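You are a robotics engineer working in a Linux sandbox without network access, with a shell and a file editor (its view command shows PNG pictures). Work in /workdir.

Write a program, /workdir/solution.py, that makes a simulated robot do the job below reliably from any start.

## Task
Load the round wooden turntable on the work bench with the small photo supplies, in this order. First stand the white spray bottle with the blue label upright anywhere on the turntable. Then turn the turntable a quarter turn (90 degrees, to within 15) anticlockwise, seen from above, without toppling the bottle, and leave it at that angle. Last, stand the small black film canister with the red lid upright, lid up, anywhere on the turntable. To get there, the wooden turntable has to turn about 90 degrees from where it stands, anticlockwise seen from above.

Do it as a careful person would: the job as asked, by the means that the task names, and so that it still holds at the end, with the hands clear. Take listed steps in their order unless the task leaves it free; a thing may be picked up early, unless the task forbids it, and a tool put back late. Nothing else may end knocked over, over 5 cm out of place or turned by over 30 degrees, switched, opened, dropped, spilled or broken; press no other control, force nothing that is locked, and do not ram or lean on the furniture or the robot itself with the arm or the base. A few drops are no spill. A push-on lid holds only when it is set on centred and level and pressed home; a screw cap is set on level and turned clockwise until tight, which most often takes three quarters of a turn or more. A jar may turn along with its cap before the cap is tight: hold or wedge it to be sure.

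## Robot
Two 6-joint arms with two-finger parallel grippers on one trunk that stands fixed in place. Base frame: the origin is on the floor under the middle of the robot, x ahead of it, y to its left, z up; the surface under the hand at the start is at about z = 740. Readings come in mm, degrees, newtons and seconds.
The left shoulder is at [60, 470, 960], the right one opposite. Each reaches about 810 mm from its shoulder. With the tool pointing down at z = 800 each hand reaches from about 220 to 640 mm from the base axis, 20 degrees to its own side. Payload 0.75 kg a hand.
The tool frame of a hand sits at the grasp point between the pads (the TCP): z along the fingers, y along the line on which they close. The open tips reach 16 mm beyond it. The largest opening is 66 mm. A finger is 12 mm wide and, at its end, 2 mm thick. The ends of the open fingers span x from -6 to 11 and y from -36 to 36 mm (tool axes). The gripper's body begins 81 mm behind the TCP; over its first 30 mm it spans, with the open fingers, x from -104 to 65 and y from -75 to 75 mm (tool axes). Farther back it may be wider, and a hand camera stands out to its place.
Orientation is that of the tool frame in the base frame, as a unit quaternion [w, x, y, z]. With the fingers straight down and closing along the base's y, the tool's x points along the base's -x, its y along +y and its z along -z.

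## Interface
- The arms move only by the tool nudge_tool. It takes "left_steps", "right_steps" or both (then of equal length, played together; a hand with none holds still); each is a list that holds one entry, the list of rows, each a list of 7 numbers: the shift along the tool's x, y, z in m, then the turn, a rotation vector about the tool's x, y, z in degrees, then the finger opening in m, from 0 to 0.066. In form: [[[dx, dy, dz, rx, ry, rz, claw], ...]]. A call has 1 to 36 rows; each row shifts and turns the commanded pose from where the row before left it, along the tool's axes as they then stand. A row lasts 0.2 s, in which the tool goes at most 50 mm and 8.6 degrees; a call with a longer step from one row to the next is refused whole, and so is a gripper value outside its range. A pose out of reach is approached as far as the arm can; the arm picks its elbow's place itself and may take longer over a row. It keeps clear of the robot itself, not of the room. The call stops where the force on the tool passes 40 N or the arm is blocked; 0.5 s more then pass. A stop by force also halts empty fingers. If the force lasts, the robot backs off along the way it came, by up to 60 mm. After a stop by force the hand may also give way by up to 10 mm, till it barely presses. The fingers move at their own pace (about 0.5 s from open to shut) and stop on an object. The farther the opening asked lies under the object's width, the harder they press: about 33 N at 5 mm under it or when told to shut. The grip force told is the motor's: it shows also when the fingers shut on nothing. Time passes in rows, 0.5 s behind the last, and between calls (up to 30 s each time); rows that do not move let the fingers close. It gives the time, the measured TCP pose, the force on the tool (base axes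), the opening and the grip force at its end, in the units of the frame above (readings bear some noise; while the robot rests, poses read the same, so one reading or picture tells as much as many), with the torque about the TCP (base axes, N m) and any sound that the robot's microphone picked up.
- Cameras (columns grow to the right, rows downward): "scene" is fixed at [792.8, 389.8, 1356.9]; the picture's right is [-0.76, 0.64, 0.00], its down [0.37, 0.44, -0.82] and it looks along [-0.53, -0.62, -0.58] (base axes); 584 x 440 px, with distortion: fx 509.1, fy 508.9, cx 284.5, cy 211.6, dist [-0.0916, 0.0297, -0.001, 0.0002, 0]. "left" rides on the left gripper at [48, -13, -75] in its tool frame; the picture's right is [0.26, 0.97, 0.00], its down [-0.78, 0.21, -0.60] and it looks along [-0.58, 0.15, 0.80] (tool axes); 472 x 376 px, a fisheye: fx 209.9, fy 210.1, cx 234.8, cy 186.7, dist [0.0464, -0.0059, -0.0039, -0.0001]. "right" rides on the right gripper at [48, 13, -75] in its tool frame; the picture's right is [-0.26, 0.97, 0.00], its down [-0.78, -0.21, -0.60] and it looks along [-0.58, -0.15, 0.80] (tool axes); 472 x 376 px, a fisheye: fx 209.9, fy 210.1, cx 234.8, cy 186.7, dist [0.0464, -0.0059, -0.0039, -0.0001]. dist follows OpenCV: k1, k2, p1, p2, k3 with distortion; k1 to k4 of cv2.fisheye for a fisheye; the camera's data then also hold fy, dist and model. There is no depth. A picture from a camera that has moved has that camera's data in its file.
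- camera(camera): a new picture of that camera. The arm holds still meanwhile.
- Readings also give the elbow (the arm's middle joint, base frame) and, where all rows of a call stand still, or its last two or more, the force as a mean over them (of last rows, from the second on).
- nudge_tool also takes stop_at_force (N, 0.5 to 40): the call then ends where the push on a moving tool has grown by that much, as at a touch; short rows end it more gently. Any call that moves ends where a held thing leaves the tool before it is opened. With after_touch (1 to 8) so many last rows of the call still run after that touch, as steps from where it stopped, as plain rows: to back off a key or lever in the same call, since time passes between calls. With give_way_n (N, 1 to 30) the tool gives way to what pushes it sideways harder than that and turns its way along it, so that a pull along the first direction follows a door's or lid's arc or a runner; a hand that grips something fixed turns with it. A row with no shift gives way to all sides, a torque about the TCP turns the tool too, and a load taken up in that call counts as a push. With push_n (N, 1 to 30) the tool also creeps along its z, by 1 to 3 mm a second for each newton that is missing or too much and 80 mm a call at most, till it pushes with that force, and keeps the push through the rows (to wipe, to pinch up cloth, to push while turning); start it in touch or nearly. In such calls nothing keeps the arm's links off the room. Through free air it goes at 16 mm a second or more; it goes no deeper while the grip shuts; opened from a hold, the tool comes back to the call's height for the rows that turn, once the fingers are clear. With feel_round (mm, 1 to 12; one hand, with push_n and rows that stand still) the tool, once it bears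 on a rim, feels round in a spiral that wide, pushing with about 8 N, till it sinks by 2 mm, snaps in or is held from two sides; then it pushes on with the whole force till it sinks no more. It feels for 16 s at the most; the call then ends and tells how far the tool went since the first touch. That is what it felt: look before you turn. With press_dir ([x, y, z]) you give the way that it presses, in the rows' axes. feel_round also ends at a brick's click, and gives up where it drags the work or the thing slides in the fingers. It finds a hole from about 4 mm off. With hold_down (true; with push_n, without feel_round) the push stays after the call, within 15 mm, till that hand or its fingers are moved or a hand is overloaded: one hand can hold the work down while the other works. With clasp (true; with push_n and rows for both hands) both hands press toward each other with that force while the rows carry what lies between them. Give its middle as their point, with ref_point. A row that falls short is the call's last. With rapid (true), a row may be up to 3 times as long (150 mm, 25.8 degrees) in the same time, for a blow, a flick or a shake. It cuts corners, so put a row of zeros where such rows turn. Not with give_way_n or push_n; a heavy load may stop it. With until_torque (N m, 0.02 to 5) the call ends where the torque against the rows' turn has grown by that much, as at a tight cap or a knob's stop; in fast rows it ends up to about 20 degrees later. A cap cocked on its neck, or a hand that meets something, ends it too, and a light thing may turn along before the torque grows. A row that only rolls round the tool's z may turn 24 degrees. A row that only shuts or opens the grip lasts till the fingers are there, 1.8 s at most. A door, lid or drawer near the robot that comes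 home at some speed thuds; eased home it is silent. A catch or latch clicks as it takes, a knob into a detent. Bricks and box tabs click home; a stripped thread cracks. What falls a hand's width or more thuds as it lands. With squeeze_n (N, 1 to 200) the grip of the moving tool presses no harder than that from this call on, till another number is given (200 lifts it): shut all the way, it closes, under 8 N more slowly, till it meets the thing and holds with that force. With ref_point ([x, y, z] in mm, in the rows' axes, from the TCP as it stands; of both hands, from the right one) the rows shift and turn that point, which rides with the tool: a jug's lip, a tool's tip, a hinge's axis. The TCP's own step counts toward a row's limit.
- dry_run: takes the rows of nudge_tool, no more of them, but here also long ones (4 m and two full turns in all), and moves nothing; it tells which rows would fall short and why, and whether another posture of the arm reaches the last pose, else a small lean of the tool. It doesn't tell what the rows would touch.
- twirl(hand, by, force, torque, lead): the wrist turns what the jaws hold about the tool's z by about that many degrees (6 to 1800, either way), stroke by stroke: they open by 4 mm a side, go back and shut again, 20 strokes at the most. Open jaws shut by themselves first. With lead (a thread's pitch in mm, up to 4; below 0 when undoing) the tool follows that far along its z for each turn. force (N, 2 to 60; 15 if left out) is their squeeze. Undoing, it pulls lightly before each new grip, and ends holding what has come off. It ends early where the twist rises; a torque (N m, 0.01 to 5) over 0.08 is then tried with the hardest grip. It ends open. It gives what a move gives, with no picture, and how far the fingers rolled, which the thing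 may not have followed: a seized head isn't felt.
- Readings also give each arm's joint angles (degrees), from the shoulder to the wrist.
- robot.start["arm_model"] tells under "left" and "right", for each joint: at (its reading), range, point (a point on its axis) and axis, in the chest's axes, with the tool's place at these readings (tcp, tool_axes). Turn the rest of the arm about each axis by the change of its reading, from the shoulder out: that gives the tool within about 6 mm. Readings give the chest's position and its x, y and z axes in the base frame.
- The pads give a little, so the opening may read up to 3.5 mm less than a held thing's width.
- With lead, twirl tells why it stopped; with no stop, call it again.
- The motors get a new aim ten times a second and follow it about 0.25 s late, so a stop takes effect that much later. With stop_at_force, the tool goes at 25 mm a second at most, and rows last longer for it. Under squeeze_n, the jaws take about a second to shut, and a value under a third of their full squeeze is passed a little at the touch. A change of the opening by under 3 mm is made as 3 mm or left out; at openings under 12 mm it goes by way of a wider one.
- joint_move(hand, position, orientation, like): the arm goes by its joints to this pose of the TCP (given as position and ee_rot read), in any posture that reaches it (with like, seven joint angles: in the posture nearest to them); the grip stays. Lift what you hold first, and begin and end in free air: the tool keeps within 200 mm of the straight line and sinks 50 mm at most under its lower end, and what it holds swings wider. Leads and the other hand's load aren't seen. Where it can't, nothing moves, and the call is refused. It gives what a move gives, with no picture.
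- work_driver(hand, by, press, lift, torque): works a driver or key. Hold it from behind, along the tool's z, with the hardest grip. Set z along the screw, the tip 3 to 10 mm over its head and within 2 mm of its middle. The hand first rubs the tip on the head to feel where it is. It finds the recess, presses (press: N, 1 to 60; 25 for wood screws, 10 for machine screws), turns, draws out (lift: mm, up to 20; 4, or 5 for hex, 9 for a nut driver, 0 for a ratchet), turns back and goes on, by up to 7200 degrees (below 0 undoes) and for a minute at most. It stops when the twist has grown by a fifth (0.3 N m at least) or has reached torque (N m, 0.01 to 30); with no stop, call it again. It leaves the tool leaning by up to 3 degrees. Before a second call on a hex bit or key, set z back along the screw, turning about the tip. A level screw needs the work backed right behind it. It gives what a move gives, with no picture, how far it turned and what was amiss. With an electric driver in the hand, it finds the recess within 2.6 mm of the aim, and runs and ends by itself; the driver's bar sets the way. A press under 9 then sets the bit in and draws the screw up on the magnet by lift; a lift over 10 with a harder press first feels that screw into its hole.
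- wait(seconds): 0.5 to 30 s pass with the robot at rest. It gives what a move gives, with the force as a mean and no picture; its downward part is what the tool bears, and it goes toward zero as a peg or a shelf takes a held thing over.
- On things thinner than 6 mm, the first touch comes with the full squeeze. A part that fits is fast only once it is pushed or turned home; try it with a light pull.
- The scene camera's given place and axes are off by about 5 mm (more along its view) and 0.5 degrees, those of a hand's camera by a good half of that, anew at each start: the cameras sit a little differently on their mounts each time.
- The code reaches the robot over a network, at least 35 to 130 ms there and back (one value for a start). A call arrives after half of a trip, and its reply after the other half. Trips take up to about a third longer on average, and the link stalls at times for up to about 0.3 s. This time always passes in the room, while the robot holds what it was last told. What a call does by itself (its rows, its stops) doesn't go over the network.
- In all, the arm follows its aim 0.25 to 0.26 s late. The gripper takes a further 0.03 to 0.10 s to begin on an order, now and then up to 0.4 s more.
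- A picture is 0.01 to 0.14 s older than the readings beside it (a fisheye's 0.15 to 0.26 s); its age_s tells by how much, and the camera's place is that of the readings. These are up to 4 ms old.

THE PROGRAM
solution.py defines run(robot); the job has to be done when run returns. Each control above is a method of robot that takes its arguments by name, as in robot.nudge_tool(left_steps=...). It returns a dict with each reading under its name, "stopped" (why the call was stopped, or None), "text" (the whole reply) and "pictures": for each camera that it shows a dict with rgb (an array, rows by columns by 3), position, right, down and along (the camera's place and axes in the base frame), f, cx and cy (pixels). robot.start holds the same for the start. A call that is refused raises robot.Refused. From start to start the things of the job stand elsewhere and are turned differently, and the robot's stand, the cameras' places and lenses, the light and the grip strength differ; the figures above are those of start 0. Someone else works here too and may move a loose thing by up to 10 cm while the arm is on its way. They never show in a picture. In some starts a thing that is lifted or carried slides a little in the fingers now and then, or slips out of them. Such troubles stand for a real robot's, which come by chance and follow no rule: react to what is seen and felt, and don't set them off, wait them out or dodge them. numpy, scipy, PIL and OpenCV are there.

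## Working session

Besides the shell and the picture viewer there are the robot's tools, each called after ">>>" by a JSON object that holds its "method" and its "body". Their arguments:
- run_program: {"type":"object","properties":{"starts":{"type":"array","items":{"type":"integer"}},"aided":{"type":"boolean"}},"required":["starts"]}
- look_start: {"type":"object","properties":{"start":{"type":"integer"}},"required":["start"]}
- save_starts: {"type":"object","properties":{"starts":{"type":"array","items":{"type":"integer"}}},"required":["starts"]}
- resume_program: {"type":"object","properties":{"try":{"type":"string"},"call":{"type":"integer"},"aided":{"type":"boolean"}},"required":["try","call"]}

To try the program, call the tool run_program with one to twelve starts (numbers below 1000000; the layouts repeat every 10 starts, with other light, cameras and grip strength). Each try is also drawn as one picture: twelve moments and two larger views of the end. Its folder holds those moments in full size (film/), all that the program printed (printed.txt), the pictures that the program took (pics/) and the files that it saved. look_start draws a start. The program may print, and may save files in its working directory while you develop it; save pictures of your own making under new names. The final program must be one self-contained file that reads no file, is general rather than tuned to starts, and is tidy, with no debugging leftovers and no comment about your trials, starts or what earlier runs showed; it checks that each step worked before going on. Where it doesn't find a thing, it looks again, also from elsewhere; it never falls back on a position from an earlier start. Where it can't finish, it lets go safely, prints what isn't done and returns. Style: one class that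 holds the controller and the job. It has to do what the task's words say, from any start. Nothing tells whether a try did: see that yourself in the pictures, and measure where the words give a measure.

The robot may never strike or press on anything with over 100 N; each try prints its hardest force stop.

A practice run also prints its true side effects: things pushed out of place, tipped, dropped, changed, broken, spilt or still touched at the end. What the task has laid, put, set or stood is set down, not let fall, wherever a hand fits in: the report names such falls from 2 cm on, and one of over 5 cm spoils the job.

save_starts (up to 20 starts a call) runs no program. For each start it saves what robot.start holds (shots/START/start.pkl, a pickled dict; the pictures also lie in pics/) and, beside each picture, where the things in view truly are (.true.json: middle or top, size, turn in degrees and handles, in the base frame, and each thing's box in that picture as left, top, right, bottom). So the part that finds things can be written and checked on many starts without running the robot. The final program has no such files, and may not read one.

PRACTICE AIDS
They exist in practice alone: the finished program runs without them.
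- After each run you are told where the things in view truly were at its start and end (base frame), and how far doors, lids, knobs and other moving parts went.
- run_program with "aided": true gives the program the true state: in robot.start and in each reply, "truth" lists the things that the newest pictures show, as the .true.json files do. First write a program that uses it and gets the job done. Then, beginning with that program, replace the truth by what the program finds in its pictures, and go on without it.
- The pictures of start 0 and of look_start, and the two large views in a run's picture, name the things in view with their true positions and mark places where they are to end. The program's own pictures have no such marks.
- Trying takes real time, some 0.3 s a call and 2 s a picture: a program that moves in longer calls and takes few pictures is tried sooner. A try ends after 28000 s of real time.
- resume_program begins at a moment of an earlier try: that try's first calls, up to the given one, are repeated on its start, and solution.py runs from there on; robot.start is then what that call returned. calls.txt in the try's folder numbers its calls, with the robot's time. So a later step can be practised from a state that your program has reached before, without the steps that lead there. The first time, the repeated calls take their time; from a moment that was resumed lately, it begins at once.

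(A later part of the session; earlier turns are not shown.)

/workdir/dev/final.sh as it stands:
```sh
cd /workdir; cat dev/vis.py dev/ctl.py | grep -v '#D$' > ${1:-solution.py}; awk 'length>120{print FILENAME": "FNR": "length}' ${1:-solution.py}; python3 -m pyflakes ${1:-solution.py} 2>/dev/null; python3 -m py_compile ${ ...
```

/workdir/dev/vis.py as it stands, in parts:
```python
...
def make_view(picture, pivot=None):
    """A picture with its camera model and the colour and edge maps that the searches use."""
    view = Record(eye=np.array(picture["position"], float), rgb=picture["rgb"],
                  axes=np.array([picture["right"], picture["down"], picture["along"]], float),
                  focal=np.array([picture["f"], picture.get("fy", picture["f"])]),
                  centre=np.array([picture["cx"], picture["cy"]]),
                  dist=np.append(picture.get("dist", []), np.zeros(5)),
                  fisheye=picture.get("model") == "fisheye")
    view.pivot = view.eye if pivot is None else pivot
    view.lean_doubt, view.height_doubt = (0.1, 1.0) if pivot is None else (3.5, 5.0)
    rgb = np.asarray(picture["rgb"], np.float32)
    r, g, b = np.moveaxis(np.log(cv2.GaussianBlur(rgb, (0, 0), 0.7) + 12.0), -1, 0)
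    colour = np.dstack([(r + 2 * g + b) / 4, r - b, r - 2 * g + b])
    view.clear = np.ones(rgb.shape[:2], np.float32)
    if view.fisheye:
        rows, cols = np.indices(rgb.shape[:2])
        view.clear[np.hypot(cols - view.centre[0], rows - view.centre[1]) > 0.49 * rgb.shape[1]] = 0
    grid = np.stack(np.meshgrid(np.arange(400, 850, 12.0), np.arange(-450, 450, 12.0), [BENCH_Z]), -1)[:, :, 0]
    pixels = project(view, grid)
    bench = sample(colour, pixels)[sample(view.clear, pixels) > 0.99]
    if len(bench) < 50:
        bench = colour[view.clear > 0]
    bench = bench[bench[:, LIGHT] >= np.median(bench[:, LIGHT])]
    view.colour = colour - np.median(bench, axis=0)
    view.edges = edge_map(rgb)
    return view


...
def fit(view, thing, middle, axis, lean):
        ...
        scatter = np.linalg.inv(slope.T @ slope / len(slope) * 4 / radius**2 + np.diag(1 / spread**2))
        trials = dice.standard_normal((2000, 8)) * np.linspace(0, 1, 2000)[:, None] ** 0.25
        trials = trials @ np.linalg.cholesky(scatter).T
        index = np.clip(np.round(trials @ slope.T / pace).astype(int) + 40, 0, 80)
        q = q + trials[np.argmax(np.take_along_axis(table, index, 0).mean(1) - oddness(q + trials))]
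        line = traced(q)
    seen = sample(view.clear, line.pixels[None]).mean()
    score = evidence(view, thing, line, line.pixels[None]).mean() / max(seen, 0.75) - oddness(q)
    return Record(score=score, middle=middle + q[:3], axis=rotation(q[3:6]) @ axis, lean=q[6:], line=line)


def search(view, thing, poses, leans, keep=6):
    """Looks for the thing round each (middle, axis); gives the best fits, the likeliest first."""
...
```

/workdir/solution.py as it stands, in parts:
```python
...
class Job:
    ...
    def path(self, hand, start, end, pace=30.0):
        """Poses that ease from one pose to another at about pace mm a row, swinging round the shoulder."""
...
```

View /workdir/dev/z.png

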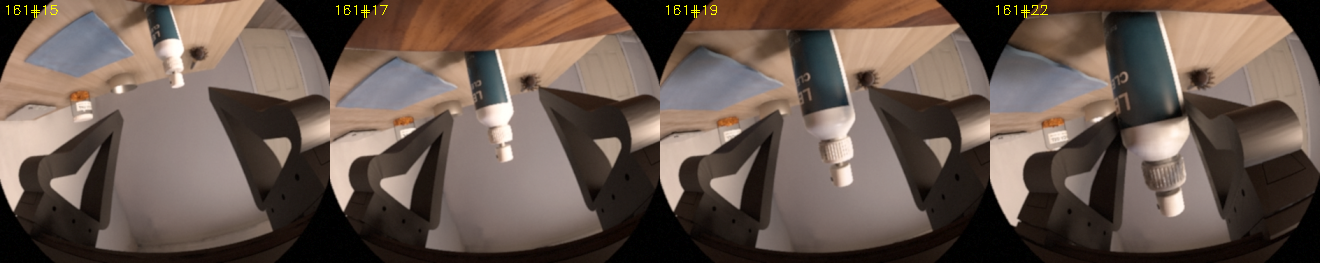

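```bash
cd /workdir; grep -n "\.rgb\|\.line\b\|line=line\|rgb=picture" dev/vis.py dev/ctl.py; python3 - <<'E'
s=open('dev/vis.py').read()
assert '.rgb' not in s+open('dev/ctl.py').read()
s=s.replace(', float), rgb=picture["rgb"],\n',', float),\n').replace(', lean=q[6:], line=line)',', lean=q[6:])')
open('dev/vis.py','w').write(s)
E
diff dev/vis.py dev/vis_v7.py; sh dev/final.sh; python3 - <<'E'
import ast,re
src=open('/workdir/solution.py').read(); t=ast.parse(src)
names=[n.name for n in ast.walk(t) if isinstance(n,ast.FunctionDef)]+[x.id for n in t.body if isinstance(n,ast.Assign) for x in ast.walk(n.targets[0]) if isinstance(x,ast.Name)]
print('unused:',[n for n in names if len(re.findall(r'\b'+n+r'\b',src))<2])
kw={k.arg for n in ast.walk(t) if isinstance(n,ast.Call) and getattr(n.func,'id','')=='Record' for k in n.keywords if k.arg}
print('unused fields:',[k for k in kw if not re.search(r'\.'+k+r'\b',src)])
print('classes',[n.name for n in t.body if isinstance(n,ast.ClassDef)])
E
grep -n -i "print\|#D\|open(\|truth\|pickle" solution.py; cp solution.py dev/final_v7.py; cp dev/vis.py dev/vis_v7.py
```

```text
dev/vis.py:156:    view = Record(eye=np.array(picture["position"], float), rgb=picture["rgb"],
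dev/vis.py:279:    return Record(score=score, middle=middle + q[:3], axis=rotation(q[3:6]) @ axis, lean=q[6:], line=line)
156c156
<     view = Record(eye=np.array(picture["position"], float),
---
>     view = Record(eye=np.array(picture["position"], float), rgb=picture["rgb"],
279c279
<     return Record(score=score, middle=middle + q[:3], axis=rotation(q[3:6]) @ axis, lean=q[6:])
---
>     return Record(score=score, middle=middle + q[:3], axis=rotation(q[3:6]) @ axis, lean=q[6:], line=line)
unused: ['__init__']
unused fields: []
classes ['Job']
994:        print("Not done: " + "; ".join(name for name, _ in steps) if steps else "Done.")
```

>>> {"method": "run_program", "body": {"starts": [2010,2011,2012,2013,2014,2015,2016,2017,2018,2019], "aided": false}}

```text
start 2010: the program ran to its end; ended at 156 s after 93 calls; force stops 0; side effects: none; picture: runs/022_start2010/film.png
truly, at the start (base frame, mm): lens cleaner spray middle [661.0, -131.0, 801.0], turned -32.0 degrees; turntable platter top [477.0, -265.0, 773.0], turned -135.0 degrees; wooden turntable middle [477.0, -265.0, 763.0], turned to -0.0 degrees (shut 0.0, open 360.0); film canister middle [261.0, -489.0, 765.0], turned -135.0 degrees; film canister lid middle [261.0, -489.0, 791.0], turned -135.0 degrees; wide-angle lens front cap middle [318.0, -646.0, 841.0], turned -115.0 degrees; clear uv filter middle [488.0, -566.0, 743.0], turned -125.0 degrees; wide-angle lens focus ring middle [318.0, -646.0, 804.0], turned to 0.0 degrees (shut 0.0, open 120.0); wide-angle lens middle [318.0, -646.0, 792.0], turned -115.0 degrees; lens cleaner pump head middle [661.0, -131.0, 875.0], slid to -0.0 (shut 0.0, open 5.0); rear lens cap middle [318.0, -646.0, 747.0], turned -115.0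 degrees; grey filter case lid middle [643.0, -558.0, 756.0], turned to -0.0 degrees (shut 0.0, open 125.0); grey filter case middle [643.0, -558.0, 747.0], turned -141.0 degrees; reportage lens front cap middle [334.0, -758.0, 829.0], turned -127.0 degrees; dark nd filter middle [580.0, -643.0, 743.0], turned -155.0 degrees; left cupboard door middle [610.0, -766.0, 990.0], turned to 0.0 degrees (shut 0.0, open 125.0)
truly, at the end (base frame, mm): lens cleaner spray middle [499.0, -284.0, 834.0], turned 23.0 degrees; turntable platter top [477.0, -265.0, 773.0], turned -46.0 degrees; wooden turntable middle [477.0, -265.0, 763.0], turned to 88.7 degrees (shut 0.0, open 360.0); film canister middle [440.0, -375.0, 798.0], turned 156.0 degrees; film canister lid middle [440.0, -375.0, 824.0], turned 156.0 degrees; lens cleaner pump head middle [499.0, -284.0, 908.0], slid to -0.0 (shut 0.0, open 5.0); wide-angle lens front cap middle [318.0, -646.0, 841.0], turned -115.0 degrees; wide-angle lens focus switch middle [328.0, -611.0, 778.0], slid to 0.0 (shut 0.0, open 5.0); wide-angle lens focus ring middle [318.0, -646.0, 804.0], turned to 0.0 degrees (shut 0.0, open 120.0); wide-angle lens middle [318.0, -646.0, 792.0], turned -115.0 degrees; clear uv filter middle [488.0, -566.0, 743.0], turned -125.0 degrees; rear lens cap middle [318.0, -646.0, 747.0], turned -115.0 degrees; reportage lens front cap middle [334.0, -758.0, 829.0], turned -127.0 degrees; reportage lens focus ring middle [334.0, -758.0, 799.0], turned to 0.0 degrees (shut 0.0, open 120.0); reportage lens middle [334.0, -758.0, 786.0], turned -127.0 degrees; grey filter case lid middle [643.0, -558.0, 756.0], turned to -0.0 degrees (shut 0.0, open 125.0)
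truly, parts that move: wooden turntable turns from 0 (shut) to 360 (open) degrees: -0 at the start, -2.8 to 88.7 on the way, 88.7 at the end; wide-angle lens focus ring turns from 0 (shut) to 120 (open) degrees: 0 at the start, 0 to 0 on the way, 0 at the end; lens cleaner pump head slides from 0 (shut) to 5 (open) mm: -0 at the start, -0 to -0 on the way, -0 at the end; grey filter case lid turns from 0 (shut) to 125 (open) degrees: -0 at the start, -0 to -0 on the way, -0 at the end; left cupboard door turns from 0 (shut) to 125 (open) degrees: 0 at the start, 0 to 0 on the way, 0 at the end; reportage lens focus ring turns from 0 (shut) to 120 (open) degrees: 0 at the start, 0 to 0 on the way, 0 at the end; ultra-wide lens focus ring turns from 0 (shut) to 120 (open) degrees: 0 at the start, 0 to 0 on the way, 0 at the end; ultra-wide lens aperture ring turns from 0 (shut) to 51 (open) degrees: 0 at the start, 0 to 0 on the way, 0 at the end
Done.

start 2011: the program ran to its end; ended at 192 s after 122 calls; force stops 0; side effects: none; picture: runs/022_start2011/film.png
truly, at the start (base frame, mm): lens cleaner spray middle [655.0, -112.0, 801.0], turned 24.0 degrees; turntable platter top [477.0, -194.0, 773.0], turned -135.0 degrees; wooden turntable middle [477.0, -195.0, 763.0], turned to -0.0 degrees (shut 0.0, open 360.0); film canister middle [327.0, -352.0, 765.0], turned -135.0 degrees; film canister lid middle [327.0, -352.0, 791.0], turned -135.0 degrees; wide-angle lens front cap middle [318.0, -576.0, 841.0], turned -115.0 degrees; wide-angle lens focus ring middle [318.0, -576.0, 804.0], turned to 0.0 degrees (shut 0.0, open 120.0); clear uv filter middle [488.0, -495.0, 743.0], turned -125.0 degrees; wide-angle lens middle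 [318.0, -576.0, 792.0], turned -115.0 degrees; rear lens cap middle [318.0, -576.0, 747.0], turned -115.0 degrees; reportage lens front cap middle [334.0, -687.0, 829.0], turned -127.0 degrees; left cupboard door middle [610.0, -695.0, 990.0], turned to 0.0 degrees (shut 0.0, open 125.0); grey filter case lid middle [643.0, -487.0, 756.0], turned to -0.0 degrees (shut 0.0, open 125.0); dark nd filter middle [580.0, -573.0, 743.0], turned -155.0 degrees; grey filter case middle [643.0, -487.0, 747.0], turned -141.0 degrees; reportage lens focus ring middle [334.0, -687.0, 799.0], turned to 0.0 degrees (shut 0.0, open 120.0)
truly, at the end (base frame, mm): lens cleaner spray middle [483.0, -228.0, 834.0], turned 85.0 degrees; turntable platter top [477.0, -194.0, 773.0], turned -48.0 degrees; wooden turntable middle [477.0, -194.0, 763.0], turned to 86.9 degrees (shut 0.0, open 360.0); film canister middle [356.0, -174.0, 798.0], turned -159.0 degrees; lens cleaner pump head middle [483.0, -228.0, 908.0], slid to -0.0 (shut 0.0, open 5.0); wide-angle lens front cap middle [318.0, -576.0, 841.0], turned -115.0 degrees; wide-angle lens focus ring middle [318.0, -576.0, 804.0], turned to 0.0 degrees (shut 0.0, open 120.0); wide-angle lens middle [318.0, -576.0, 792.0], turned -115.0 degrees; film canister lid middle [356.0, -174.0, 824.0], turned -159.0 degrees; rear lens cap middle [318.0, -576.0, 747.0], turned -115.0 degrees; clear uv filter middle [488.0, -495.0, 743.0], turned -125.0 degrees; reportage lens front cap middle [334.0, -687.0, 829.0], turned -127.0 degrees; reportage lens focus ring middle [334.0, -687.0, 799.0], turned to 0.0 degrees (shut 0.0, open 120.0); ultra-wide lens front cap middle [219.0, -672.0, 799.0], turned -160.0 degrees; reportage lens middle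 [334.0, -687.0, 786.0], turned -127.0 degrees; ultra-wide lens focus ring middle [219.0, -672.0, 787.0], turned to 0.0 degrees (shut 0.0, open 120.0)
truly, parts that move: wooden turntable turns from 0 (shut) to 360 (open) degrees: -0 at the start, -1.5 to 89.1 on the way, 86.9 at the end; wide-angle lens focus ring turns from 0 (shut) to 120 (open) degrees: 0 at the start, 0 to 0 on the way, 0 at the end; left cupboard door turns from 0 (shut) to 125 (open) degrees: 0 at the start, 0 to 0 on the way, 0 at the end; grey filter case lid turns from 0 (shut) to 125 (open) degrees: -0 at the start, -0 to -0 on the way, -0 at the end; reportage lens focus ring turns from 0 (shut) to 120 (open) degrees: 0 at the start, 0 to 0 on the way, 0 at the end; lens cleaner pump head slides from 0 (shut) to 5 (open) mm: -0 at the start, -0 to -0 on the way, -0 at the end; wide-angle lens focus switch slides from 0 (shut) to 5 (open) mm: 0 at the start, 0 to 0 on the way, 0 at the end; ultra-wide lens focus ring turns from 0 (shut) to 120 (open) degrees: 0 at the start, 0 to 0 on the way, 0 at the end
Done.

start 2012: the program ran to its end; ended at 140 s after 91 calls; force stops 0; side effects: none; picture: runs/022_start2012/film.png
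truly, at the start (base frame, mm): lens cleaner spray middle [592.0, 420.0, 801.0], turned -170.0 degrees; turntable platter top [575.0, 150.0, 773.0], turned -90.0 degrees; wooden turntable middle [575.0, 150.0, 763.0], turned to -0.0 degrees (shut 0.0, open 360.0); film canister middle [580.0, -155.0, 765.0], turned -90.0 degrees; lens cleaner pump head middle [592.0, 420.0, 875.0], slid to -0.0 (shut 0.0, open 5.0); film canister lid middle [580.0, -155.0, 791.0], turned -90.0 degrees
truly, at the end (base frame, mm): lens cleaner spray middle [603.0, 153.0, 834.0], turned -113.0 degrees; turntable platter top [575.0, 150.0, 773.0], turned -3.0 degrees; wooden turntable middle [575.0, 150.0, 763.0], turned to 86.5 degrees (shut 0.0, open 360.0); film canister middle [533.0, 59.0, 798.0], turned -91.0 degrees; lens cleaner pump head middle [603.0, 153.0, 908.0], slid to -0.0 (shut 0.0, open 5.0); dust brush middle [550.0, 600.0, 756.0], turned -90.0 degrees; film canister lid middle [533.0, 59.0, 824.0], turned -91.0 degrees
truly, parts that move: wooden turntable turns from 0 (shut) to 360 (open) degrees: -0 at the start, -0.3 to 86.8 on the way, 86.5 at the end; lens cleaner pump head slides from 0 (shut) to 5 (open) mm: -0 at the start, -0 to -0 on the way, -0 at the end; grey filter case lid turns from 0 (shut) to 125 (open) degrees: -0 at the start, -0 to -0 on the way, -0 at the end; wide-angle lens focus ring turns from 0 (shut) to 120 (open) degrees: 0 at the start, 0 to 0 on the way, 0 at the end; ultra-wide lens focus ring turns from 0 (shut) to 120 (open) degrees: 0 at the start, 0 to 0 on the way, 0 at the end; ultra-wide lens aperture ring turns from 0 (shut) to 51 (open) degrees: 0 at the start, 0 to 0 on the way, 0 at the end; reportage lens focus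 ring turns from 0 (shut) to 120 (open) degrees: 0 at the start, 0 to 0 on the way, 0 at the end; wide-angle lens focus switch slides from 0 (shut) to 5 (open) mm: 0 at the start, 0 to 0 on the way, 0 at the end
Done.

start 2013: the program ran to its end; ended at 149 s after 94 calls; force stops 0; side effects: none; picture: runs/022_start2013/film.png
truly, at the start (base frame, mm): lens cleaner spray middle [346.0, 307.0, 801.0], turned 81.0 degrees; turntable platter top [548.0, -18.0, 773.0], turned -45.0 degrees; wooden turntable middle [548.0, -18.0, 763.0], turned to -0.0 degrees (shut 0.0, open 360.0); film canister middle [684.0, -147.0, 765.0], turned -45.0 degrees; lens cleaner pump head middle [346.0, 307.0, 875.0], slid to -0.0 (shut 0.0, open 5.0); dust brush middle [212.0, 283.0, 756.0], turned -45.0 degrees; lens cloth middle [542.0, 327.0, 743.0], its own corners [[417.0, 314.0, 744.0], [555.0, 202.0, 743.0], [668.0, 340.0, 745.0], [529.0, 454.0, 743.0]], 100% lying open
truly, at the end (base frame, mm): lens cleaner spray middle [535.0, -45.0, 834.0], turned -172.0 degrees; turntable platter top [548.0, -18.0, 773.0], turned 43.0 degrees; wooden turntable middle [548.0, -18.0, 763.0], turned to 87.7 degrees (shut 0.0, open 360.0); film canister middle [592.0, -110.0, 798.0], turned -40.0 degrees; drying dish middle [375.0, 474.0, 761.0], turned -45.0 degrees; dust brush middle [212.0, 283.0, 756.0], turned -45.0 degrees; lens cloth middle [542.0, 327.0, 743.0], its own corners [[417.0, 314.0, 744.0], [555.0, 202.0, 743.0], [668.0, 340.0, 745.0], [529.0, 454.0, 743.0]], 100% lying open; silica gel jar middle [502.0, 615.0, 792.0], turned -30.0 degrees; lens cleaner pump head middle [535.0, -45.0, 908.0], slid to -0.0 (shut 0.0, open 5.0);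 film canister lid middle [592.0, -110.0, 824.0], turned -40.0 degrees
truly, parts that move: wooden turntable turns from 0 (shut) to 360 (open) degrees: -0 at the start, -1.1 to 87.7 on the way, 87.7 at the end; lens cleaner pump head slides from 0 (shut) to 5 (open) mm: -0 at the start, -0 to -0 on the way, -0 at the end; grey filter case lid turns from 0 (shut) to 125 (open) degrees: -0 at the start, -0 to -0 on the way, -0 at the end; wide-angle lens focus ring turns from 0 (shut) to 120 (open) degrees: 0 at the start, 0 to 0 on the way, 0 at the end; ultra-wide lens focus ring turns from 0 (shut) to 120 (open) degrees: 0 at the start, 0 to 0 on the way, 0 at the end; wide-angle lens focus switch slides from 0 (shut) to 5 (open) mm: 0 at the start, 0 to 0 on the way, 0 at the end
Done.

start 2014: the program ran to its end; ended at 144 s after 97 calls; force stops 0; side effects: none; picture: runs/022_start2014/film.png
truly, at the start (base frame, mm): lens cleaner spray middle [628.0, 420.0, 801.0], turned 126.0 degrees; turntable platter top [525.0, 50.0, 773.0], turned -90.0 degrees; wooden turntable middle [525.0, 50.0, 763.0], turned to -0.0 degrees (shut 0.0, open 360.0); film canister middle [590.0, -200.0, 765.0], turned -90.0 degrees; film canister lid middle [590.0, -200.0, 791.0], turned -90.0 degrees; dust brush middle [500.0, 500.0, 756.0], turned -90.0 degrees
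truly, at the end (base frame, mm): lens cleaner spray middle [551.0, 42.0, 834.0], turned -171.0 degrees; turntable platter top [525.0, 50.0, 773.0], turned -5.0 degrees; wooden turntable middle [525.0, 50.0, 763.0], turned to 84.9 degrees (shut 0.0, open 360.0); film canister middle [455.0, -12.0, 798.0], turned -65.0 degrees; dust brush middle [500.0, 500.0, 756.0], turned -90.0 degrees; wide-angle lens front cap middle [682.0, -332.0, 841.0], turned -70.0 degrees; wide-angle lens focus ring middle [682.0, -332.0, 804.0], turned to 0.0 degrees (shut 0.0, open 120.0); ultra-wide lens front cap middle [680.0, -470.0, 799.0], turned -115.0 degrees; wide-angle lens middle [682.0, -332.0, 792.0], turned -70.0 degrees; ultra-wide lens focus ring middle [680.0, -470.0, 787.0], turned to 0.0 degrees (shut 0.0, open 120.0); lens cleaner pump head middle [551.0, 42.0, 908.0], slid to -0.0 (shut 0.0, open 5.0); ultra-wide lens middle [680.0, -470.0, 771.0], turned -115.0 degrees; ultra-wide lens aperture ring middle [680.0, -470.0, 760.0], turned to 0.0 degrees (shut 0.0, open 51.0)
truly, parts that move: wooden turntable turns from 0 (shut) to 360 (open) degrees: -0 at the start, -0 to 85.8 on the way, 84.9 at the end; wide-angle lens focus ring turns from 0 (shut) to 120 (open) degrees: 0 at the start, 0 to 0 on the way, 0 at the end; ultra-wide lens focus ring turns from 0 (shut) to 120 (open) degrees: 0 at the start, 0 to 0 on the way, 0 at the end; ultra-wide lens aperture ring turns from 0 (shut) to 51 (open) degrees: 0 at the start, 0 to 0 on the way, 0 at the end; lens cleaner pump head slides from 0 (shut) to 5 (open) mm: -0 at the start, -0 to -0 on the way, -0 at the end; grey filter case lid turns from 0 (shut) to 125 (open) degrees: -0 at the start, -0 to -0 on the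 way, -0 at the end; reportage lens focus ring turns from 0 (shut) to 120 (open) degrees: 0 at the start, 0 to 0 on the way, 0 at the end; wide-angle lens focus switch slides from 0 (shut) to 5 (open) mm: 0 at the start, 0 to 0 on the way, 0 at the end
Done.

start 2015: the program ran to its end; ended at 131 s after 98 calls; force stops 0; side effects: none; picture: runs/022_start2015/film.png
truly, at the start (base frame, mm): lens cleaner spray middle [479.0, 327.0, 801.0], turned -69.0 degrees; turntable platter top [525.0, 100.0, 773.0], turned -90.0 degrees; wooden turntable middle [525.0, 100.0, 763.0], turned to -0.0 degrees (shut 0.0, open 360.0); film canister middle [502.0, -150.0, 765.0], turned -90.0 degrees; film canister lid middle [502.0, -150.0, 791.0], turned -90.0 degrees; lens cleaner pump head middle [479.0, 327.0, 875.0], slid to -0.0 (shut 0.0, open 5.0); wide-angle lens front cap middle [682.0, -282.0, 841.0], turned -70.0 degrees; wide-angle lens focus ring middle [682.0, -282.0, 804.0], turned to 0.0 degrees (shut 0.0, open 120.0); wide-angle lens middle [682.0, -282.0, 792.0], turned -70.0 degrees
truly, at the end (base frame, mm): lens cleaner spray middle [544.0, 97.0, 834.0], turned 1.0 degrees; turntable platter top [525.0, 100.0, 773.0], turned 0.0 degrees; wooden turntable middle [525.0, 100.0, 763.0], turned to 90.4 degrees (shut 0.0, open 360.0); film canister middle [455.0, 39.0, 798.0], turned -56.0 degrees; dust brush middle [500.0, 550.0, 756.0], turned -90.0 degrees; lens cleaner pump head middle [544.0, 97.0, 908.0], slid to -0.0 (shut 0.0, open 5.0); wide-angle lens front cap middle [682.0, -282.0, 841.0], turned -70.0 degrees; ultra-wide lens front cap middle [680.0, -420.0, 799.0], turned -115.0 degrees; ultra-wide lens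 focus ring middle [680.0, -420.0, 787.0], turned to 0.0 degrees (shut 0.0, open 120.0); wide-angle lens focus ring middle [682.0, -282.0, 804.0], turned to 0.0 degrees (shut 0.0, open 120.0); ultra-wide lens middle [680.0, -420.0, 771.0], turned -115.0 degrees; film canister lid middle [455.0, 39.0, 824.0], turned -56.0 degrees; wide-angle lens middle [682.0, -282.0, 792.0], turned -70.0 degrees; ultra-wide lens aperture ring middle [680.0, -420.0, 760.0], turned to 0.0 degrees (shut 0.0, open 51.0)
truly, parts that move: wooden turntable turns from 0 (shut) to 360 (open) degrees: -0 at the start, -0.8 to 90.4 on the way, 90.4 at the end; lens cleaner pump head slides from 0 (shut) to 5 (open) mm: -0 at the start, -0 to -0 on the way, -0 at the end; wide-angle lens focus ring turns from 0 (shut) to 120 (open) degrees: 0 at the start, 0 to 0 on the way, 0 at the end; ultra-wide lens focus ring turns from 0 (shut) to 120 (open) degrees: 0 at the start, 0 to 0 on the way, 0 at the end; grey filter case lid turns from 0 (shut) to 125 (open) degrees: -0 at the start, -0 to -0 on the way, -0 at the end; ultra-wide lens aperture ring turns from 0 (shut) to 51 (open) degrees: 0 at the start, 0 to 0 on the way, 0 at the end; wide-angle lens focus switch slides from 0 (shut) to 5 (open) mm: 0 at the start, 0 to 0 on the way, 0 at the end
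Done.

start 2016: the program ran to its end; ended at 127 s after 91 calls; force stops 0; side effects: none; picture: runs/022_start2016/film.png
truly, at the start (base frame, mm): lens cleaner spray middle [613.0, -49.0, 801.0], turned -53.0 degrees; turntable platter top [477.0, -265.0, 773.0], turned -135.0 degrees; wooden turntable middle [477.0, -265.0, 763.0], turned to -0.0 degrees (shut 0.0, open 360.0); film canister middle [363.0, -505.0, 765.0], turned -135.0 degrees; film canister lid middle [363.0, -505.0, 791.0], turned -135.0 degrees; wide-angle lens front cap middle [318.0, -646.0, 841.0], turned -115.0 degrees; wide-angle lens focus ring middle [318.0, -646.0, 804.0], turned to 0.0 degrees (shut 0.0, open 120.0); wide-angle lens middle [318.0, -646.0, 792.0], turned -115.0 degrees; clear uv filter middle [488.0, -566.0, 743.0], turned -125.0 degrees; rear lens cap middle [318.0, -646.0, 747.0], turned -115.0 degrees; reportage lens front cap middle [334.0, -758.0, 829.0], turned -127.0 degrees
truly, at the end (base frame, mm): lens cleaner spray middle [503.0, -292.0, 834.0], turned 42.0 degrees; turntable platter top [477.0, -265.0, 773.0], turned -48.0 degrees; wooden turntable middle [477.0, -265.0, 763.0], turned to 86.8 degrees (shut 0.0, open 360.0); film canister middle [385.0, -307.0, 798.0], turned -101.0 degrees; film canister lid middle [385.0, -307.0, 824.0], turned -101.0 degrees; lens cleaner pump head middle [503.0, -292.0, 908.0], slid to -0.0 (shut 0.0, open 5.0); wide-angle lens front cap middle [318.0, -646.0, 841.0], turned -115.0 degrees; wide-angle lens focus switch middle [328.0, -611.0, 778.0], slid to 0.0 (shut 0.0, open 5.0); wide-angle lens focus ring middle [318.0, -646.0, 804.0], turned to 0.0 degrees (shut 0.0, open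 120.0); wide-angle lens middle [318.0, -646.0, 792.0], turned -115.0 degrees; clear uv filter middle [488.0, -566.0, 743.0], turned -125.0 degrees; rear lens cap middle [318.0, -646.0, 747.0], turned -115.0 degrees; reportage lens front cap middle [334.0, -758.0, 829.0], turned -127.0 degrees; reportage lens focus ring middle [334.0, -758.0, 799.0], turned to 0.0 degrees (shut 0.0, open 120.0); ultra-wide lens front cap middle [219.0, -742.0, 799.0], turned -160.0 degrees; reportage lens middle [334.0, -758.0, 786.0], turned -127.0 degrees
truly, parts that move: wooden turntable turns from 0 (shut) to 360 (open) degrees: -0 at the start, -2.4 to 87.1 on the way, 86.8 at the end; wide-angle lens focus ring turns from 0 (shut) to 120 (open) degrees: 0 at the start, 0 to 0 on the way, 0 at the end; lens cleaner pump head slides from 0 (shut) to 5 (open) mm: -0 at the start, -0 to -0 on the way, -0 at the end; grey filter case lid turns from 0 (shut) to 125 (open) degrees: -0 at the start, -0 to -0 on the way, -0 at the end; reportage lens focus ring turns from 0 (shut) to 120 (open) degrees: 0 at the start, 0 to 0 on the way, 0 at the end; wide-angle lens focus switch slides from 0 (shut) to 5 (open) mm: 0 at the start, 0 to 0 on the way, 0 at the end
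Done.

start 2017: the program ran to its end; ended at 160 s after 112 calls; force stops 0; side effects: none; picture: runs/022_start2017/film.png
truly, at the start (base frame, mm): lens cleaner spray middle [414.0, 458.0, 801.0], turned -73.0 degrees; turntable platter top [525.0, 100.0, 773.0], turned -90.0 degrees; wooden turntable middle [525.0, 100.0, 763.0], turned to -0.0 degrees (shut 0.0, open 360.0); film canister middle [530.0, -97.0, 765.0], turned -90.0 degrees; lens cleaner pump head middle [414.0, 458.0, 875.0], slid to -0.0 (shut 0.0, open 5.0); film canister lid middle [530.0, -97.0, 791.0], turned -90.0 degrees; dust brush middle [500.0, 550.0, 756.0], turned -90.0 degrees; wide-angle lens front cap middle [682.0, -282.0, 841.0], turned -70.0 degrees
truly, at the end (base frame, mm): lens cleaner spray middle [546.0, 101.0, 834.0], turned -51.0 degrees; turntable platter top [525.0, 100.0, 773.0], turned 0.0 degrees; wooden turntable middle [525.0, 100.0, 763.0], turned to 89.6 degrees (shut 0.0, open 360.0); film canister middle [471.0, 30.0, 798.0], turned -128.0 degrees; dust brush middle [500.0, 550.0, 756.0], turned -90.0 degrees; lens cleaner pump head middle [546.0, 101.0, 908.0], slid to -0.0 (shut 0.0, open 5.0); wide-angle lens front cap middle [682.0, -282.0, 841.0], turned -70.0 degrees; ultra-wide lens front cap middle [680.0, -420.0, 799.0], turned -115.0 degrees; ultra-wide lens focus ring middle [680.0, -420.0, 787.0], turned to 0.0 degrees (shut 0.0, open 120.0); wide-angle lens focus ring middle [682.0, -282.0, 804.0], turned to 0.0 degrees (shut 0.0, open 120.0); ultra-wide lens middle [680.0, -420.0, 771.0], turned -115.0 degrees; wide-angle lens middle [682.0, -282.0, 792.0], turned -70.0 degrees; ultra-wide lens aperture ring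 middle [680.0, -420.0, 760.0], turned to 0.0 degrees (shut 0.0, open 51.0); film canister lid middle [471.0, 30.0, 824.0], turned -128.0 degrees; rear lens cap middle [680.0, -420.0, 747.0], turned -115.0 degrees
truly, parts that move: wooden turntable turns from 0 (shut) to 360 (open) degrees: -0 at the start, -1.2 to 89.6 on the way, 89.6 at the end; lens cleaner pump head slides from 0 (shut) to 5 (open) mm: -0 at the start, -0 to -0 on the way, -0 at the end; ultra-wide lens focus ring turns from 0 (shut) to 120 (open) degrees: 0 at the start, 0 to 0 on the way, 0 at the end; wide-angle lens focus ring turns from 0 (shut) to 120 (open) degrees: 0 at the start, 0 to 0 on the way, 0 at the end; ultra-wide lens aperture ring turns from 0 (shut) to 51 (open) degrees: 0 at the start, 0 to 0 on the way, 0 at the end; grey filter case lid turns from 0 (shut) to 125 (open) degrees: -0 at the start, -0 to -0 on the way, -0 at the end; reportage lens focus ring turns from 0 (shut) to 120 (open) degrees: 0 at the start, 0 to 0 on the way, 0 at the end; wide-angle lens focus switch slides from 0 (shut) to 5 (open) mm: 0 at the start, 0 to 0 on the way, 0 at the end
Done.

start 2018: the program ran to its end; ended at 164 s after 102 calls; force stops 0; side effects: none; picture: runs/022_start2018/film.png
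truly, at the start (base frame, mm): lens cleaner spray middle [621.0, 424.0, 801.0], turned 78.0 degrees; turntable platter top [525.0, 50.0, 773.0], turned -90.0 degrees; wooden turntable middle [525.0, 50.0, 763.0], turned to -0.0 degrees (shut 0.0, open 360.0); film canister middle [633.0, -200.0, 765.0], turned -90.0 degrees; lens cleaner pump head middle [621.0, 424.0, 875.0], slid to -0.0 (shut 0.0, open 5.0); film canister lid middle [633.0, -200.0, 791.0], turned -90.0 degrees; dust brush middle [500.0, 500.0, 756.0], turned -90.0 degrees
truly, at the end (base frame, mm): lens cleaner spray middle [553.0, 45.0, 834.0], turned 126.0 degrees; turntable platter top [525.0, 50.0, 773.0], turned -2.0 degrees; wooden turntable middle [525.0, 50.0, 763.0], turned to 88.5 degrees (shut 0.0, open 360.0); film canister middle [461.0, -23.0, 798.0], turned -66.0 degrees; dust brush middle [500.0, 500.0, 756.0], turned -90.0 degrees; wide-angle lens front cap middle [682.0, -332.0, 841.0], turned -70.0 degrees; wide-angle lens focus ring middle [682.0, -332.0, 804.0], turned to 0.0 degrees (shut 0.0, open 120.0); ultra-wide lens front cap middle [680.0, -470.0, 799.0], turned -115.0 degrees; wide-angle lens middle [682.0, -332.0, 792.0], turned -70.0 degrees; ultra-wide lens focus ring middle [680.0, -470.0, 787.0], turned to 0.0 degrees (shut 0.0, open 120.0); lens cleaner pump head middle [553.0, 45.0, 908.0], slid to -0.0 (shut 0.0, open 5.0); ultra-wide lens middle [680.0, -470.0, 771.0], turned -115.0 degrees; film canister lid middle [461.0, -23.0, 824.0], turned -66.0 degrees; ultra-wide lens aperture ring middle [680.0, -470.0, 760.0], turned to 0.0 degrees (shut 0.0, open 51.0)
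truly, parts that move: wooden turntable turns from 0 (shut) to 360 (open) degrees: -0 at the start, -0.3 to 88.8 on the way, 88.5 at the end; lens cleaner pump head slides from 0 (shut) to 5 (open) mm: -0 at the start, -0 to -0 on the way, -0 at the end; wide-angle lens focus ring turns from 0 (shut) to 120 (open) degrees: 0 at the start, 0 to 0 on the way, 0 at the end; ultra-wide lens aperture ring turns from 0 (shut) to 51 (open) degrees: 0 at the start, 0 to 0 on the way, 0 at the end; grey filter case lid turns from 0 (shut) to 125 (open) degrees: -0 at the start, -0 to -0 on the way, -0 at the end; reportage lens focus ring turns from 0 (shut) to 120 (open) degrees: 0 at the start, 0 to 0 on the way, 0 at the end; ultra-wide lens focus ring turns from 0 (shut) to 120 (open) degrees: 0 at the start, 0 to 0 on the way, 0 at the end; wide-angle lens focus switch slides from 0 (shut) to 5 (open) mm: 0 at the start, 0 to 0 on the way, 0 at the end
Done.

start 2019: the program ran to its end; ended at 134 s after 93 calls; force stops 0; side effects: none; picture: runs/022_start2019/film.png
truly, at the start (base frame, mm): lens cleaner spray middle [387.0, 157.0, 801.0], turned 33.0 degrees; turntable platter top [548.0, -18.0, 773.0], turned -45.0 degrees; wooden turntable middle [548.0, -18.0, 763.0], turned to -0.0 degrees (shut 0.0, open 360.0); film canister middle [703.0, -165.0, 765.0], turned -45.0 degrees; lens cleaner pump head middle [387.0, 157.0, 875.0], slid to -0.0 (shut 0.0, open 5.0); dust brush middle [212.0, 283.0, 756.0], turned -45.0 degrees; lens cloth middle [542.0, 327.0, 743.0], its own corners [[417.0, 314.0, 744.0], [555.0, 202.0, 743.0], [668.0, 340.0, 745.0], [529.0, 454.0, 743.0]], 100% lying open
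truly, at the end (base frame, mm): lens cleaner spray middle [588.0, -20.0, 834.0], turned 88.0 degrees; turntable platter top [548.0, -18.0, 773.0], turned 42.0 degrees; wooden turntable middle [548.0, -18.0, 763.0], turned to 87.3 degrees (shut 0.0, open 360.0); film canister middle [481.0, -86.0, 798.0], turned -18.0 degrees; drying dish middle [375.0, 474.0, 761.0], turned -45.0 degrees; dust brush middle [212.0, 283.0, 756.0], turned -45.0 degrees; silica gel jar lid middle [502.0, 615.0, 840.0], turned -30.0 degrees; lens cloth middle [542.0, 327.0, 743.0], its own corners [[417.0, 314.0, 744.0], [555.0, 202.0, 743.0], [668.0, 340.0, 745.0], [529.0, 454.0, 743.0]], 100% lying open; silica gel jar middle [502.0, 615.0, 792.0], turned -30.0 degrees; film canister lid middle [481.0, -86.0, 824.0], turned -18.0 degrees
truly, parts that move: wooden turntable turns from 0 (shut) to 360 (open) degrees: -0 at the start, -0.9 to 87.5 on the way, 87.3 at the end; lens cleaner pump head slides from 0 (shut) to 5 (open) mm: -0 at the start, -0 to -0 on the way, -0 at the end; grey filter case lid turns from 0 (shut) to 125 (open) degrees: -0 at the start, -0 to -0 on the way, -0 at the end; wide-angle lens focus ring turns from 0 (shut) to 120 (open) degrees: 0 at the start, 0 to 0 on the way, 0 at the end; ultra-wide lens focus ring turns from 0 (shut) to 120 (open) degrees: 0 at the start, 0 to 0 on the way, 0 at the end; reportage lens focus ring turns from 0 (shut) to 120 (open) degrees: 0 at the start, 0 to 0 on the way, 0 at the end; wide-angle lens focus switch slides from 0 (shut) to 5 (open) mm: 0 at the start, 0 to 0 on the way, 0 at the end
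Done.
```

```bash
cd /workdir; cmp solution.py runs/022_start2019/solution.py && echo same; python3 - <<'E'
import glob,os,cv2,numpy as np
tiles=[]
for d in sorted(glob.glob('/workdir/runs/022*')):
    P=sorted((int(os.path.basename(p)[:3]),p) for p in glob.glob(d+'/pics/*.png') if 'scene' not in p)
    P=[p for p in P if p[0]>0]; G=[[P[0]]]
    for a,b in zip(P,P[1:]):
        if b[0]-a[0]==2 and a[1][-7:]==b[1][-7:]: G[-1].append(b)
        else: G.append([b])
    print(d[-4:],[[n for n,_ in g] for g in G])
    held=[g for g,h in zip(G,G[1:]) if len(g)>=3 and h[0][0]-g[-1][0]>7]
    for g in held:
        for n,p in (g[0],g[-1]):
            im=cv2.resize(cv2.imread(p)[:320,76:396],(190,190),interpolation=cv2.INTER_AREA)
            cv2.putText(im,f'{d[-4:]}#{n}',(2,12),0,0.45,(0,255,255)); tiles.append(im)
print(len(tiles))
while len(tiles)%8: tiles.append(tiles[0]*0)
cv2.imwrite('/workdir/dev/held_022.png',np.vstack([np.hstack(tiles[i:i+8]) for i in range(0,len(tiles),8)]))
E
```

```text
same
2010 [[7], [12, 14, 16], [20, 22, 24], [27], [45], [50], [77, 79, 81], [85, 87], [90], [102]]
2011 [[9], [14], [17, 19], [23, 25, 27], [30], [45], [50], [71], [100, 102, 104], [109, 111, 113], [116], [131], [140]]
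2012 [[5], [10, 12, 14], [18, 20], [23], [26], [41], [46], [72, 74], [77], [80], [83, 85], [88], [102]]
2013 [[5], [11], [14, 16], [20, 22, 24], [27], [43], [50], [79, 81], [84], [87, 89], [92, 94], [105]]
2014 [[5], [10, 12], [15], [18], [21, 23], [27], [41], [46], [71], [74, 76], [80, 82, 84], [87], [103], [113]]
2015 [[7], [12, 14, 16], [20, 22, 24], [27], [41], [47], [73], [76, 78], [82, 84, 86], [89], [108]]
2016 [[7], [12, 14], [17], [20], [23, 25], [28], [41], [46], [71, 73], [76], [79], [82, 84], [87], [102]]
2017 [[5], [10, 12], [15], [20, 22, 24], [28], [42], [47], [67], [94, 96], [99], [103], [106, 108, 110], [125]]
2018 [[5], [10, 12], [15], [18], [21, 23], [27], [42], [47], [74], [80, 82], [85], [88], [91, 93], [96], [110], [120]]
2019 [[5], [10, 12], [15], [18], [21, 23], [26], [40], [46], [69, 71], [74], [77], [80, 82], [85], [103]]
2
```

View /workdir/dev/held_022.png

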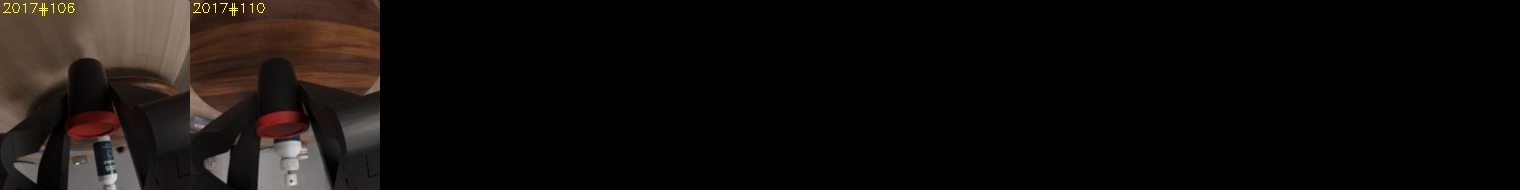

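```bash
cd /workdir; python3 - <<'E'
import glob,cv2,numpy as np
S={2010:(20,27,85,90),2011:(23,30,109,116),2012:(18,26,80,88),2013:(20,27,87,94),2014:(18,27,80,87),2015:(20,27,82,89),2016:(20,28,79,87),2017:(20,28,103,110),2018:(18,27,88,96),2019:(18,26,77,85)}
tiles=[]
for s,ns in S.items():
    for n in ns:
        p=glob.glob(f'/workdir/runs/022_start{s}/pics/{n:03d}_*.png')[0]
        im=cv2.resize(cv2.imread(p)[:320,76:396],(190,190),interpolation=cv2.INTER_AREA)
        cv2.putText(im,f'{s}#{n}',(2,12),0,0.45,(0,255,255)); tiles.append(im)
cv2.imwrite('/workdir/dev/held_022b.png',np.vstack([np.hstack(tiles[i:i+8]) for i in range(0,len(tiles),8)]))
E
```

```text
(no output)
```

View /workdir/dev/held_022b.png

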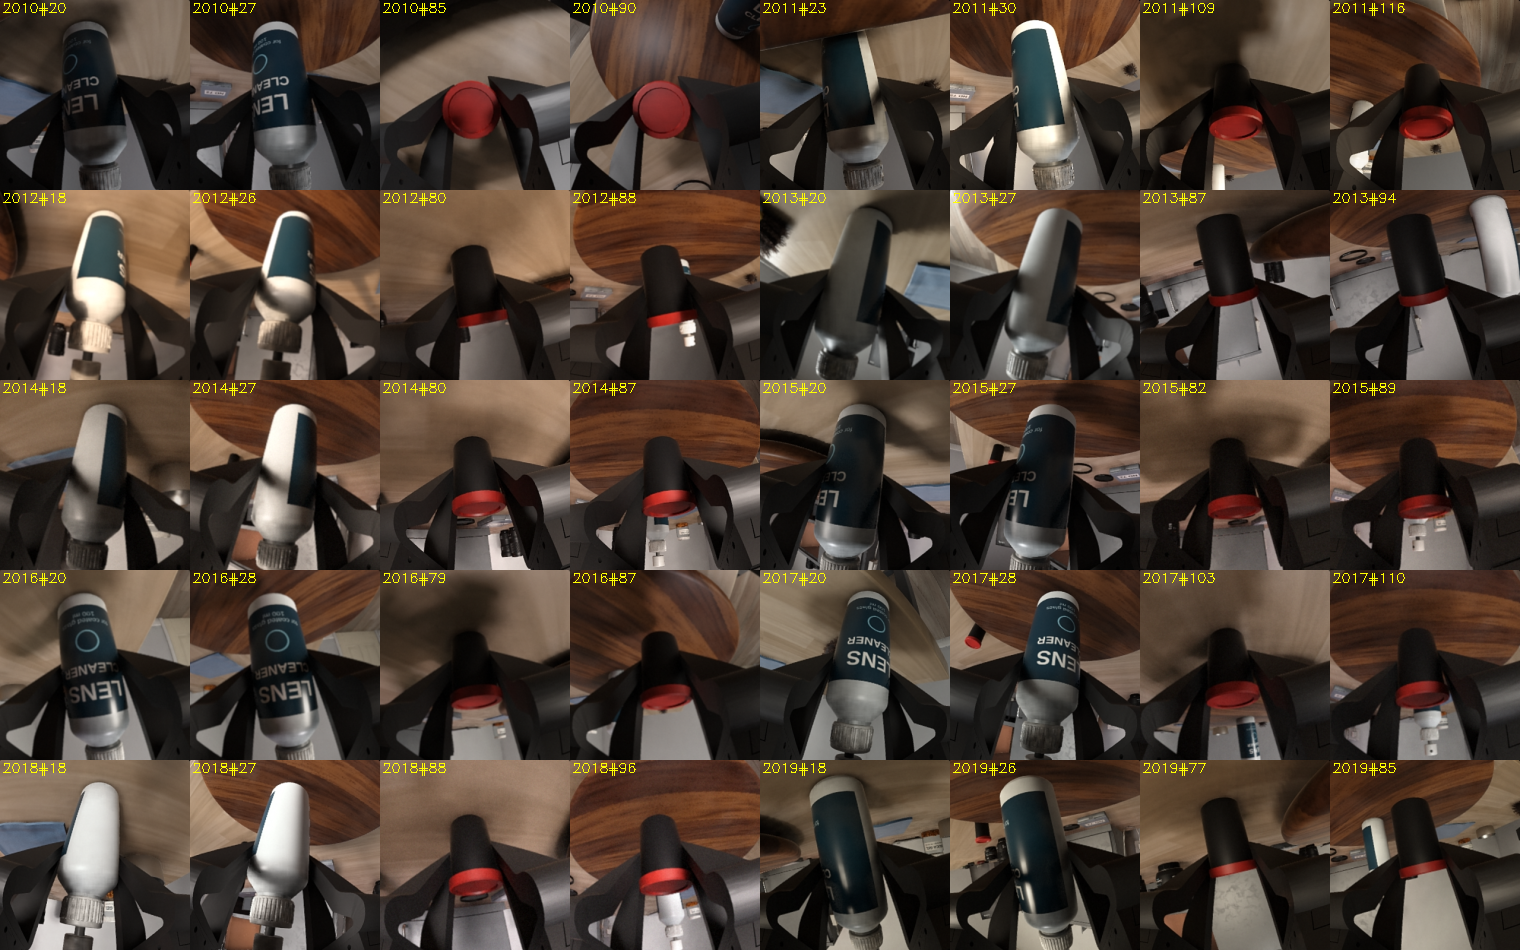

